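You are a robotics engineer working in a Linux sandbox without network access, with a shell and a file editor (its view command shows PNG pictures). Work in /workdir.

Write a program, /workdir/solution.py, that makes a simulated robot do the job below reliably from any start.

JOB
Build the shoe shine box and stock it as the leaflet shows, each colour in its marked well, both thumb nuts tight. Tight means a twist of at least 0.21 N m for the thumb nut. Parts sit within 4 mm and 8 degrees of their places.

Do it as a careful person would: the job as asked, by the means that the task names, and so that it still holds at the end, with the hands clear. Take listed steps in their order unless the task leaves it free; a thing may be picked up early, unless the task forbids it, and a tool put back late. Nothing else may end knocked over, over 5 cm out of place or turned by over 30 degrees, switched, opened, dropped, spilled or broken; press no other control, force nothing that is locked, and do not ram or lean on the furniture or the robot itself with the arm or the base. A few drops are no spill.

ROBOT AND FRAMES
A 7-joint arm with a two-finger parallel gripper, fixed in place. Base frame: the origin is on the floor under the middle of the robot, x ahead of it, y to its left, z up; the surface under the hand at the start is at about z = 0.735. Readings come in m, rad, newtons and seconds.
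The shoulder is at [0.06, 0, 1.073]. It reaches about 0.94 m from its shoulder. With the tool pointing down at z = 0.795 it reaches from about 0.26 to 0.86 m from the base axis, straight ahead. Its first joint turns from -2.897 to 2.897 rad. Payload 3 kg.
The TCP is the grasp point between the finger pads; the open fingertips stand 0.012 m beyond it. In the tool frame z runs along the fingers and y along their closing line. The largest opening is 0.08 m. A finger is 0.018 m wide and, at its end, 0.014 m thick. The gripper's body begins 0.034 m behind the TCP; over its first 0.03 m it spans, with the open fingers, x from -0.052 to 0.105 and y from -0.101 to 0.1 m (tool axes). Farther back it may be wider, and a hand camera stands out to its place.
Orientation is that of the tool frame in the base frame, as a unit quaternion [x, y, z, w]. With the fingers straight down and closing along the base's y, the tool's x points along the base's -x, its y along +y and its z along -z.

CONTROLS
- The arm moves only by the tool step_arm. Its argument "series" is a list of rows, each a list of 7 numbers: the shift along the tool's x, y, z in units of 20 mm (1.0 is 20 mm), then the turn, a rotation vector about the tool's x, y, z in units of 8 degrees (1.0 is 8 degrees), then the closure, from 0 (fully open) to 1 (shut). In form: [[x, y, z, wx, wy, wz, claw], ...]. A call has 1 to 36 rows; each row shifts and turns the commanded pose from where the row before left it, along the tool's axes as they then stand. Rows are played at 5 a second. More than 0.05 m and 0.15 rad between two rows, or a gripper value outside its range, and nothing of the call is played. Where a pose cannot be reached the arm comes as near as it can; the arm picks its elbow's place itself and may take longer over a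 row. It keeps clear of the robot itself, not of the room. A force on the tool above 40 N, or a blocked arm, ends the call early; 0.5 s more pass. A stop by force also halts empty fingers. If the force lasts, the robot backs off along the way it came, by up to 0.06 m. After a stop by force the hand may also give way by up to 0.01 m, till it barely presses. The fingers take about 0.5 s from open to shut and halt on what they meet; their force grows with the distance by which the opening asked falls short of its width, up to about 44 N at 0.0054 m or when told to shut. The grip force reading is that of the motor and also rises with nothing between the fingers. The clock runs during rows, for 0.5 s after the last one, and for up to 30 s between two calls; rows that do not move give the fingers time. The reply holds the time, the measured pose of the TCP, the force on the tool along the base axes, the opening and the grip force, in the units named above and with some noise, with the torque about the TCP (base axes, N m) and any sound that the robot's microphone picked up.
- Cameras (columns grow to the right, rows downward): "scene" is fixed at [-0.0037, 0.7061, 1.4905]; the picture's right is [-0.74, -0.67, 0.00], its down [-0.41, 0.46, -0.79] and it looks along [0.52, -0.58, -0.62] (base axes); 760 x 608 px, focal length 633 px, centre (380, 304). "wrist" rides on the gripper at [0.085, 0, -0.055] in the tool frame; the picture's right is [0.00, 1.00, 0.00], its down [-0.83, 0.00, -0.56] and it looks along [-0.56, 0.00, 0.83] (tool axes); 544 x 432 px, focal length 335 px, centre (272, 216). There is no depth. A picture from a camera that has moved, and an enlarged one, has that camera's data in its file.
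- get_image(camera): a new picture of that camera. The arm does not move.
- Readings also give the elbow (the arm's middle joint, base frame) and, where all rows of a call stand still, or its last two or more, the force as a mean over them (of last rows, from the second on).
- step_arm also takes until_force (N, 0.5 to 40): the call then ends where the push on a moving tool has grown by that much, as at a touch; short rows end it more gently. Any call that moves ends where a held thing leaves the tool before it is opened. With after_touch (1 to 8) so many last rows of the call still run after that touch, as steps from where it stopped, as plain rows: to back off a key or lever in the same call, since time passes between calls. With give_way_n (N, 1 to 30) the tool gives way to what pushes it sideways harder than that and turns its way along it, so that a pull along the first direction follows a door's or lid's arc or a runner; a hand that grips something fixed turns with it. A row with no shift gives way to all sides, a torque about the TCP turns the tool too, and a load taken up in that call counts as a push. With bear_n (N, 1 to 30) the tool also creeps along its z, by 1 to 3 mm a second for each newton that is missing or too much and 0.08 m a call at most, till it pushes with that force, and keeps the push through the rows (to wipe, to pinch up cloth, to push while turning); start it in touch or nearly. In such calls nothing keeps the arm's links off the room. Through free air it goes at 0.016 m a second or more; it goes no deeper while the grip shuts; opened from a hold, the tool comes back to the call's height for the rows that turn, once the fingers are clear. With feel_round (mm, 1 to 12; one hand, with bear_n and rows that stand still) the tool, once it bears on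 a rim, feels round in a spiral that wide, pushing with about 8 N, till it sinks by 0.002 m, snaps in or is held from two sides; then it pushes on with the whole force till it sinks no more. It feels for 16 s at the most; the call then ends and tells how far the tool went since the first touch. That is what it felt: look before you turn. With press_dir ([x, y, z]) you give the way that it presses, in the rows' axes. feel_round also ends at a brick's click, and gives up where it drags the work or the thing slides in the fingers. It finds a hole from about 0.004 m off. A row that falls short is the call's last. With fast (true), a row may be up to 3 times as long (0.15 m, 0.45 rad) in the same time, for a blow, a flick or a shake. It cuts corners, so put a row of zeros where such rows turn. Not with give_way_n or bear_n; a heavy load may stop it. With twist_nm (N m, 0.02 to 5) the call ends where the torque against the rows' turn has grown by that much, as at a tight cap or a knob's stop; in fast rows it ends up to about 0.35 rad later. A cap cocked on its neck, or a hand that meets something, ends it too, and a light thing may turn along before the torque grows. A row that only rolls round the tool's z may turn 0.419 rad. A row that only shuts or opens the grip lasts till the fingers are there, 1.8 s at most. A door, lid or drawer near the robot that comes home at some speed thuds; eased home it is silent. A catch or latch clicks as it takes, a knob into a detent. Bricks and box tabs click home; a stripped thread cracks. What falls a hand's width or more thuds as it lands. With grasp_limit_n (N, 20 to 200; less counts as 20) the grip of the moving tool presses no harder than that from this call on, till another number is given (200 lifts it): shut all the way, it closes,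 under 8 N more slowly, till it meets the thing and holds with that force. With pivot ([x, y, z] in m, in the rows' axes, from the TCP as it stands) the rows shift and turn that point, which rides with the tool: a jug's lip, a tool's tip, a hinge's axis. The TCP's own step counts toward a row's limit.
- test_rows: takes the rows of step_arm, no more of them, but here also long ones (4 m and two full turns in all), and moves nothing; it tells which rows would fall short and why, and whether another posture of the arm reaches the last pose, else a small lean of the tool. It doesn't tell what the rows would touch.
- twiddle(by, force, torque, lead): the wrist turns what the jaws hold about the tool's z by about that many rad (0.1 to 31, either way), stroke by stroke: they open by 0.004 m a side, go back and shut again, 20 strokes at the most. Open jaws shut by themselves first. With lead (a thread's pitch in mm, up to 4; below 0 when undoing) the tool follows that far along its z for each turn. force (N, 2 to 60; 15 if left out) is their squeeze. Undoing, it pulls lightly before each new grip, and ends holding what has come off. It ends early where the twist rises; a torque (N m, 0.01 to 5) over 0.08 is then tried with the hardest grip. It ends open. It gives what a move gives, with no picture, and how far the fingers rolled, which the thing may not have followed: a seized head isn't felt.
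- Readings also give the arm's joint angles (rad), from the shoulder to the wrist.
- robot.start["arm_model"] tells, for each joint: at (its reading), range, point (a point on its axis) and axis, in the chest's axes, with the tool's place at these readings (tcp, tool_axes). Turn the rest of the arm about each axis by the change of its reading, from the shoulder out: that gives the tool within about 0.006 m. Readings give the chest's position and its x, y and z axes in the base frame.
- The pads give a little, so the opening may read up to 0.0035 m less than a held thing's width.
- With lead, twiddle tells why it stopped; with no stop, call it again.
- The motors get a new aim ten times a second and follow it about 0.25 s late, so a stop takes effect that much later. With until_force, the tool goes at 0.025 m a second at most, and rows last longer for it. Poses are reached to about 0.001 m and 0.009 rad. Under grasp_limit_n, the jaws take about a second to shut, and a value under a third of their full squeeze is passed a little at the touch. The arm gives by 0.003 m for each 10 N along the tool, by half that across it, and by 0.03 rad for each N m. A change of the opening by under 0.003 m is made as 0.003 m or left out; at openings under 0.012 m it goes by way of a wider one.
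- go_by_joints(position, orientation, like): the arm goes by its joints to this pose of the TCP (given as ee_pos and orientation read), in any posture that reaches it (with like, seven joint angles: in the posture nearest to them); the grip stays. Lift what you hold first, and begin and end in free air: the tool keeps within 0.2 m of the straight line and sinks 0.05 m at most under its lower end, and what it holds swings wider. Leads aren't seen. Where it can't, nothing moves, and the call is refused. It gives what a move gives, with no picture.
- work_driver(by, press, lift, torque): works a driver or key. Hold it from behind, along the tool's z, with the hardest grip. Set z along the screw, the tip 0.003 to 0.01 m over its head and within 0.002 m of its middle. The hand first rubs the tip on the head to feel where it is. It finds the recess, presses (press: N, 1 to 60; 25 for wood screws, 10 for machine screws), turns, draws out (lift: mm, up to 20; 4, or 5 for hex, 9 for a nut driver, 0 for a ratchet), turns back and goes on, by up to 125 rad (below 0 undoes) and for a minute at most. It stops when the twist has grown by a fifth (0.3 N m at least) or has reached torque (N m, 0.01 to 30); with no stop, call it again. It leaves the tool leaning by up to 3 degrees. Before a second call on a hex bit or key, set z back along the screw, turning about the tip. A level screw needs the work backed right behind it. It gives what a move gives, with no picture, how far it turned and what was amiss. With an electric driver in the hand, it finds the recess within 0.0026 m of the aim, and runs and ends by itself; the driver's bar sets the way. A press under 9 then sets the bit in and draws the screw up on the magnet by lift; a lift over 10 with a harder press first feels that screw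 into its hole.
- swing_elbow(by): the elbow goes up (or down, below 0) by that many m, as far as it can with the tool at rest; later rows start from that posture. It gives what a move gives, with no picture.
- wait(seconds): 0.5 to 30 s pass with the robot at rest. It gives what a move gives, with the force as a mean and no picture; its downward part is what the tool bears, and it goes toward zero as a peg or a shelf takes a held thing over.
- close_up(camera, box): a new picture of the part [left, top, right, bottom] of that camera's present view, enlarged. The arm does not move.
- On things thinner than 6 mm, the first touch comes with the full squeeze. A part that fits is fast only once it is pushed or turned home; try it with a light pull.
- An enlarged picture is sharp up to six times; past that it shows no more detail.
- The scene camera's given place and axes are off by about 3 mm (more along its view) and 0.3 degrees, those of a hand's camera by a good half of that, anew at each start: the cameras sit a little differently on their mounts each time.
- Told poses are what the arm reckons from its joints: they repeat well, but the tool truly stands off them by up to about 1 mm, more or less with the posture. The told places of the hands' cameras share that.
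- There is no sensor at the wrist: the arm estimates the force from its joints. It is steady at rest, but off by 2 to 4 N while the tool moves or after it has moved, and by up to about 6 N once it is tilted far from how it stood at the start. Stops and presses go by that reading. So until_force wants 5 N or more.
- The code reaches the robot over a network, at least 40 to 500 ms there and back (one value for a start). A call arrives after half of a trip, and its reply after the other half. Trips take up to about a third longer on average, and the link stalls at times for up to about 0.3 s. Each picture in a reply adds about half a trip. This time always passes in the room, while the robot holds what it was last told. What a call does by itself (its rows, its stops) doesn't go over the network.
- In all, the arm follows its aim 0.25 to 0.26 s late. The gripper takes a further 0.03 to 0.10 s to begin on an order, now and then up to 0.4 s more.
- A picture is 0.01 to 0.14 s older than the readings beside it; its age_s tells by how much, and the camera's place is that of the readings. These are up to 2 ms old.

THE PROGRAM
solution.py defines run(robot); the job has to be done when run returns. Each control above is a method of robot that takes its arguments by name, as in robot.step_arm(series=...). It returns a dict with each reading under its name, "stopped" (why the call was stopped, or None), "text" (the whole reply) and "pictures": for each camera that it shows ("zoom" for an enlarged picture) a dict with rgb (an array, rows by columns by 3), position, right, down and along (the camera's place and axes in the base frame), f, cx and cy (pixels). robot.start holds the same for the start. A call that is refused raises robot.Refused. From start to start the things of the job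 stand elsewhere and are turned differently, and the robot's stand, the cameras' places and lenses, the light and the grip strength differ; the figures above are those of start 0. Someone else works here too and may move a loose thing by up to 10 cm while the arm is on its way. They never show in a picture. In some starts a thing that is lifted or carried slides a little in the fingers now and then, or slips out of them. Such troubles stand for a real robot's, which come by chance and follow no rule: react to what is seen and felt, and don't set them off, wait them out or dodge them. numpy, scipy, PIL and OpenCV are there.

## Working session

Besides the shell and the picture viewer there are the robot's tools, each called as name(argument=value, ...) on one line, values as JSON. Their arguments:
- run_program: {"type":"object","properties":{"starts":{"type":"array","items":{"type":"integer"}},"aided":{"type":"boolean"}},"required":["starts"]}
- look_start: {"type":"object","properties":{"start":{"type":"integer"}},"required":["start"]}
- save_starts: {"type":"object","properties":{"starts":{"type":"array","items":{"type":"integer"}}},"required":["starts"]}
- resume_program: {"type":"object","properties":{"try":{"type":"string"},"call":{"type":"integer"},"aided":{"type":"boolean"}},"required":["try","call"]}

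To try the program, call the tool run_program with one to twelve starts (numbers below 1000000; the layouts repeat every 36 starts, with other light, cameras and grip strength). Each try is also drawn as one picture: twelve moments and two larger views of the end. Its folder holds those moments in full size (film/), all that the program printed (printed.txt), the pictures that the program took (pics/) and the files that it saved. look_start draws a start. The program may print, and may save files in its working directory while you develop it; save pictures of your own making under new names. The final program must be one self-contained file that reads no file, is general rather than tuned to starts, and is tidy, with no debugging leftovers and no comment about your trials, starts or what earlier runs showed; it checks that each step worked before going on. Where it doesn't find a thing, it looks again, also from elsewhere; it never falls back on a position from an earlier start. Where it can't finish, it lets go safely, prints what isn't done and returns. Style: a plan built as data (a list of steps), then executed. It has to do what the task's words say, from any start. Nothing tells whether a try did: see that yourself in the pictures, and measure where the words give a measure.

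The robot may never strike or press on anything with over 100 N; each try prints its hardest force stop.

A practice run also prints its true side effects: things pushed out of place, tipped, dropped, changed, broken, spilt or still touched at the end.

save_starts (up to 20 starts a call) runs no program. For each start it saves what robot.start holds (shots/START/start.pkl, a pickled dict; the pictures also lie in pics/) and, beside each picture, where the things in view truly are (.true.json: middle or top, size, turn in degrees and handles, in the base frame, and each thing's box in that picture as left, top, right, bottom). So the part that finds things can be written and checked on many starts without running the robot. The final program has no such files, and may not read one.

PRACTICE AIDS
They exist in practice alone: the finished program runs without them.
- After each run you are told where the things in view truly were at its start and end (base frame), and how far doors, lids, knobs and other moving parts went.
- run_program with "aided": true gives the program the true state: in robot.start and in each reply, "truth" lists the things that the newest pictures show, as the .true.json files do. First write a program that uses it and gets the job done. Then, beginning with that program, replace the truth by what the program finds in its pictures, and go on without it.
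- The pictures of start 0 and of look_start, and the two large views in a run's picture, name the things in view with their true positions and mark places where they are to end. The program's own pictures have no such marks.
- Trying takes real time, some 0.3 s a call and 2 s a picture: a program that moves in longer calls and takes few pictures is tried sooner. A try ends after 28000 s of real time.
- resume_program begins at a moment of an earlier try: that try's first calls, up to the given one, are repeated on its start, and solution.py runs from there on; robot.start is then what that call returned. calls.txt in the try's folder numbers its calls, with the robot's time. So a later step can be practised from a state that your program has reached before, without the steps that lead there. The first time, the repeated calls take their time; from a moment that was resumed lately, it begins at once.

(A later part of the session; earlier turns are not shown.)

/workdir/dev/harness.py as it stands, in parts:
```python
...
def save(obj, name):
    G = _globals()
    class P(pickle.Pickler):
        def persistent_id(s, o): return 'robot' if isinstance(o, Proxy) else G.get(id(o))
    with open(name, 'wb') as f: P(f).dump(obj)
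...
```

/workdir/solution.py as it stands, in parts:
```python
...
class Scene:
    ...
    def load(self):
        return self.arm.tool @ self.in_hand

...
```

```bash
cd /workdir; python3 - <<'E'
import glob,json
from PIL import Image, ImageDraw
n=lambda f:int(f.split('/')[-1].split('_')[0])
runs=['081_start%d'%s for s in (250,251,252,254,255)]
W,H=400,318
im=Image.new('RGB',(W*5,H*2))
for i,r in enumerate(runs):
    fs=sorted(glob.glob(f'runs/{r}/pics/*wrist.png'), key=n)
    js=[json.load(open(f[:-3]+'json')) for f in fs]
    ok=[abs(j['along'][2]+0.966)<0.008 and abs(j['position'][2]-1.051)<0.012 for j in js]
    pairs=[k for k in range(len(fs)-1) if ok[k] and ok[k+1]]
    k=min(pairs,key=lambda k:abs(n(fs[k])-(n(fs[-1])-290)))
    for row,f in enumerate((fs[k],fs[-1])):
        t=Image.open(f).convert('RGB').resize((W,H)); ImageDraw.Draw(t).text((3,3),r+' '+f.split('/')[-1],fill='yellow'); im.paste(t,(i*W,row*H))
im.save('/tmp/ends.png')
E
for s in 250 251 252 253 254 255 256; do echo "== $s"; uniq runs/081_start$s/printed.txt | cut -c1-130; done; cmp solution.py runs/082_start266/solution.py && echo final-ok
```

```text
== 250
The box is built and stocked, and both nuts are tight.
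== 251
the near side panel, cleats inward: the red side panel stops 20 mm over its seat
a thumb nut onto its stud: the yellow thumb nut has left the fingers
The box is built and stocked, and both nuts are tight.
== 252
the far side panel, cleats inward: the red side panel stops 33 mm over its seat
the far side panel, cleats inward: it could not be put in as it was held
the near side panel, cleats inward: the red side panel stops 30 mm over its seat
the near side panel, cleats inward: the red side panel stops 19 mm over its seat
the near side panel, cleats inward: the red side panel stops 30 mm over its seat
the near side panel, cleats inward: it could not be put in as it was held
the near side panel, cleats inward: the red side panel stops 19 mm over its seat
The box is built and stocked, and both nuts are tight.
== 253
a dauber into its well: the cream dauber stops 11 mm over its seat
a dauber into its well: the cream dauber is nowhere to be seen
Not done: a dauber into its well; a dauber into its well; checking the stock; the far side panel, cleats inward; the near side pan
== 254
a tin into its well: the brown tin is not where it was
The box is built and stocked, and both nuts are tight.
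== 255
The box is built and stocked, and both nuts are tight.
== 256
a thumb nut onto its stud: the yellow thumb nut has left the fingers
a thumb nut onto its stud: there is no way to take the yellow thumb nut
Not done: a thumb nut onto its stud; a thumb nut tight; the first nut still tight; the hand clear
final-ok
```

View /tmp/ends.png

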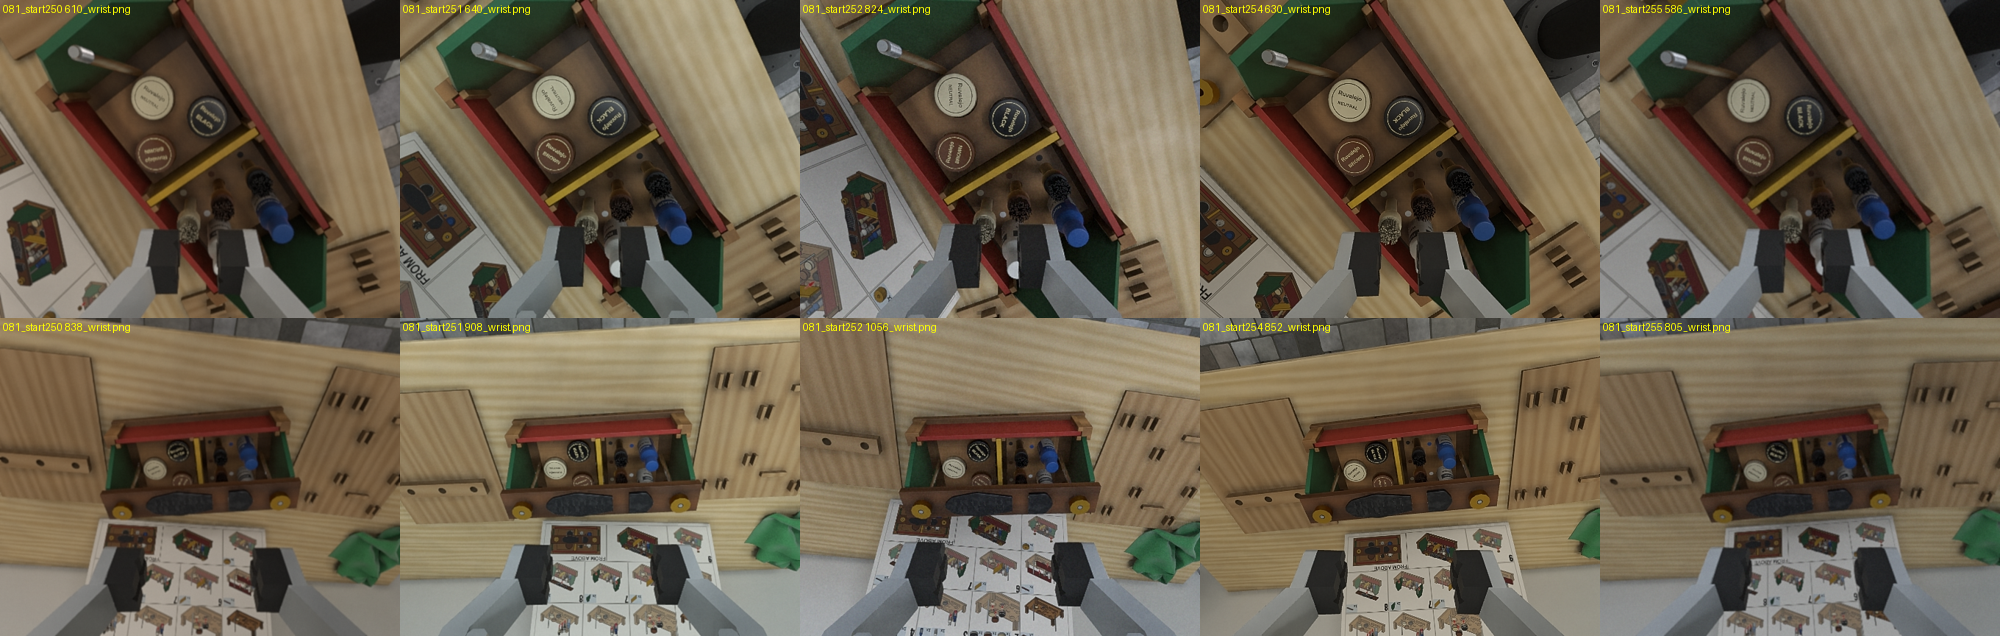

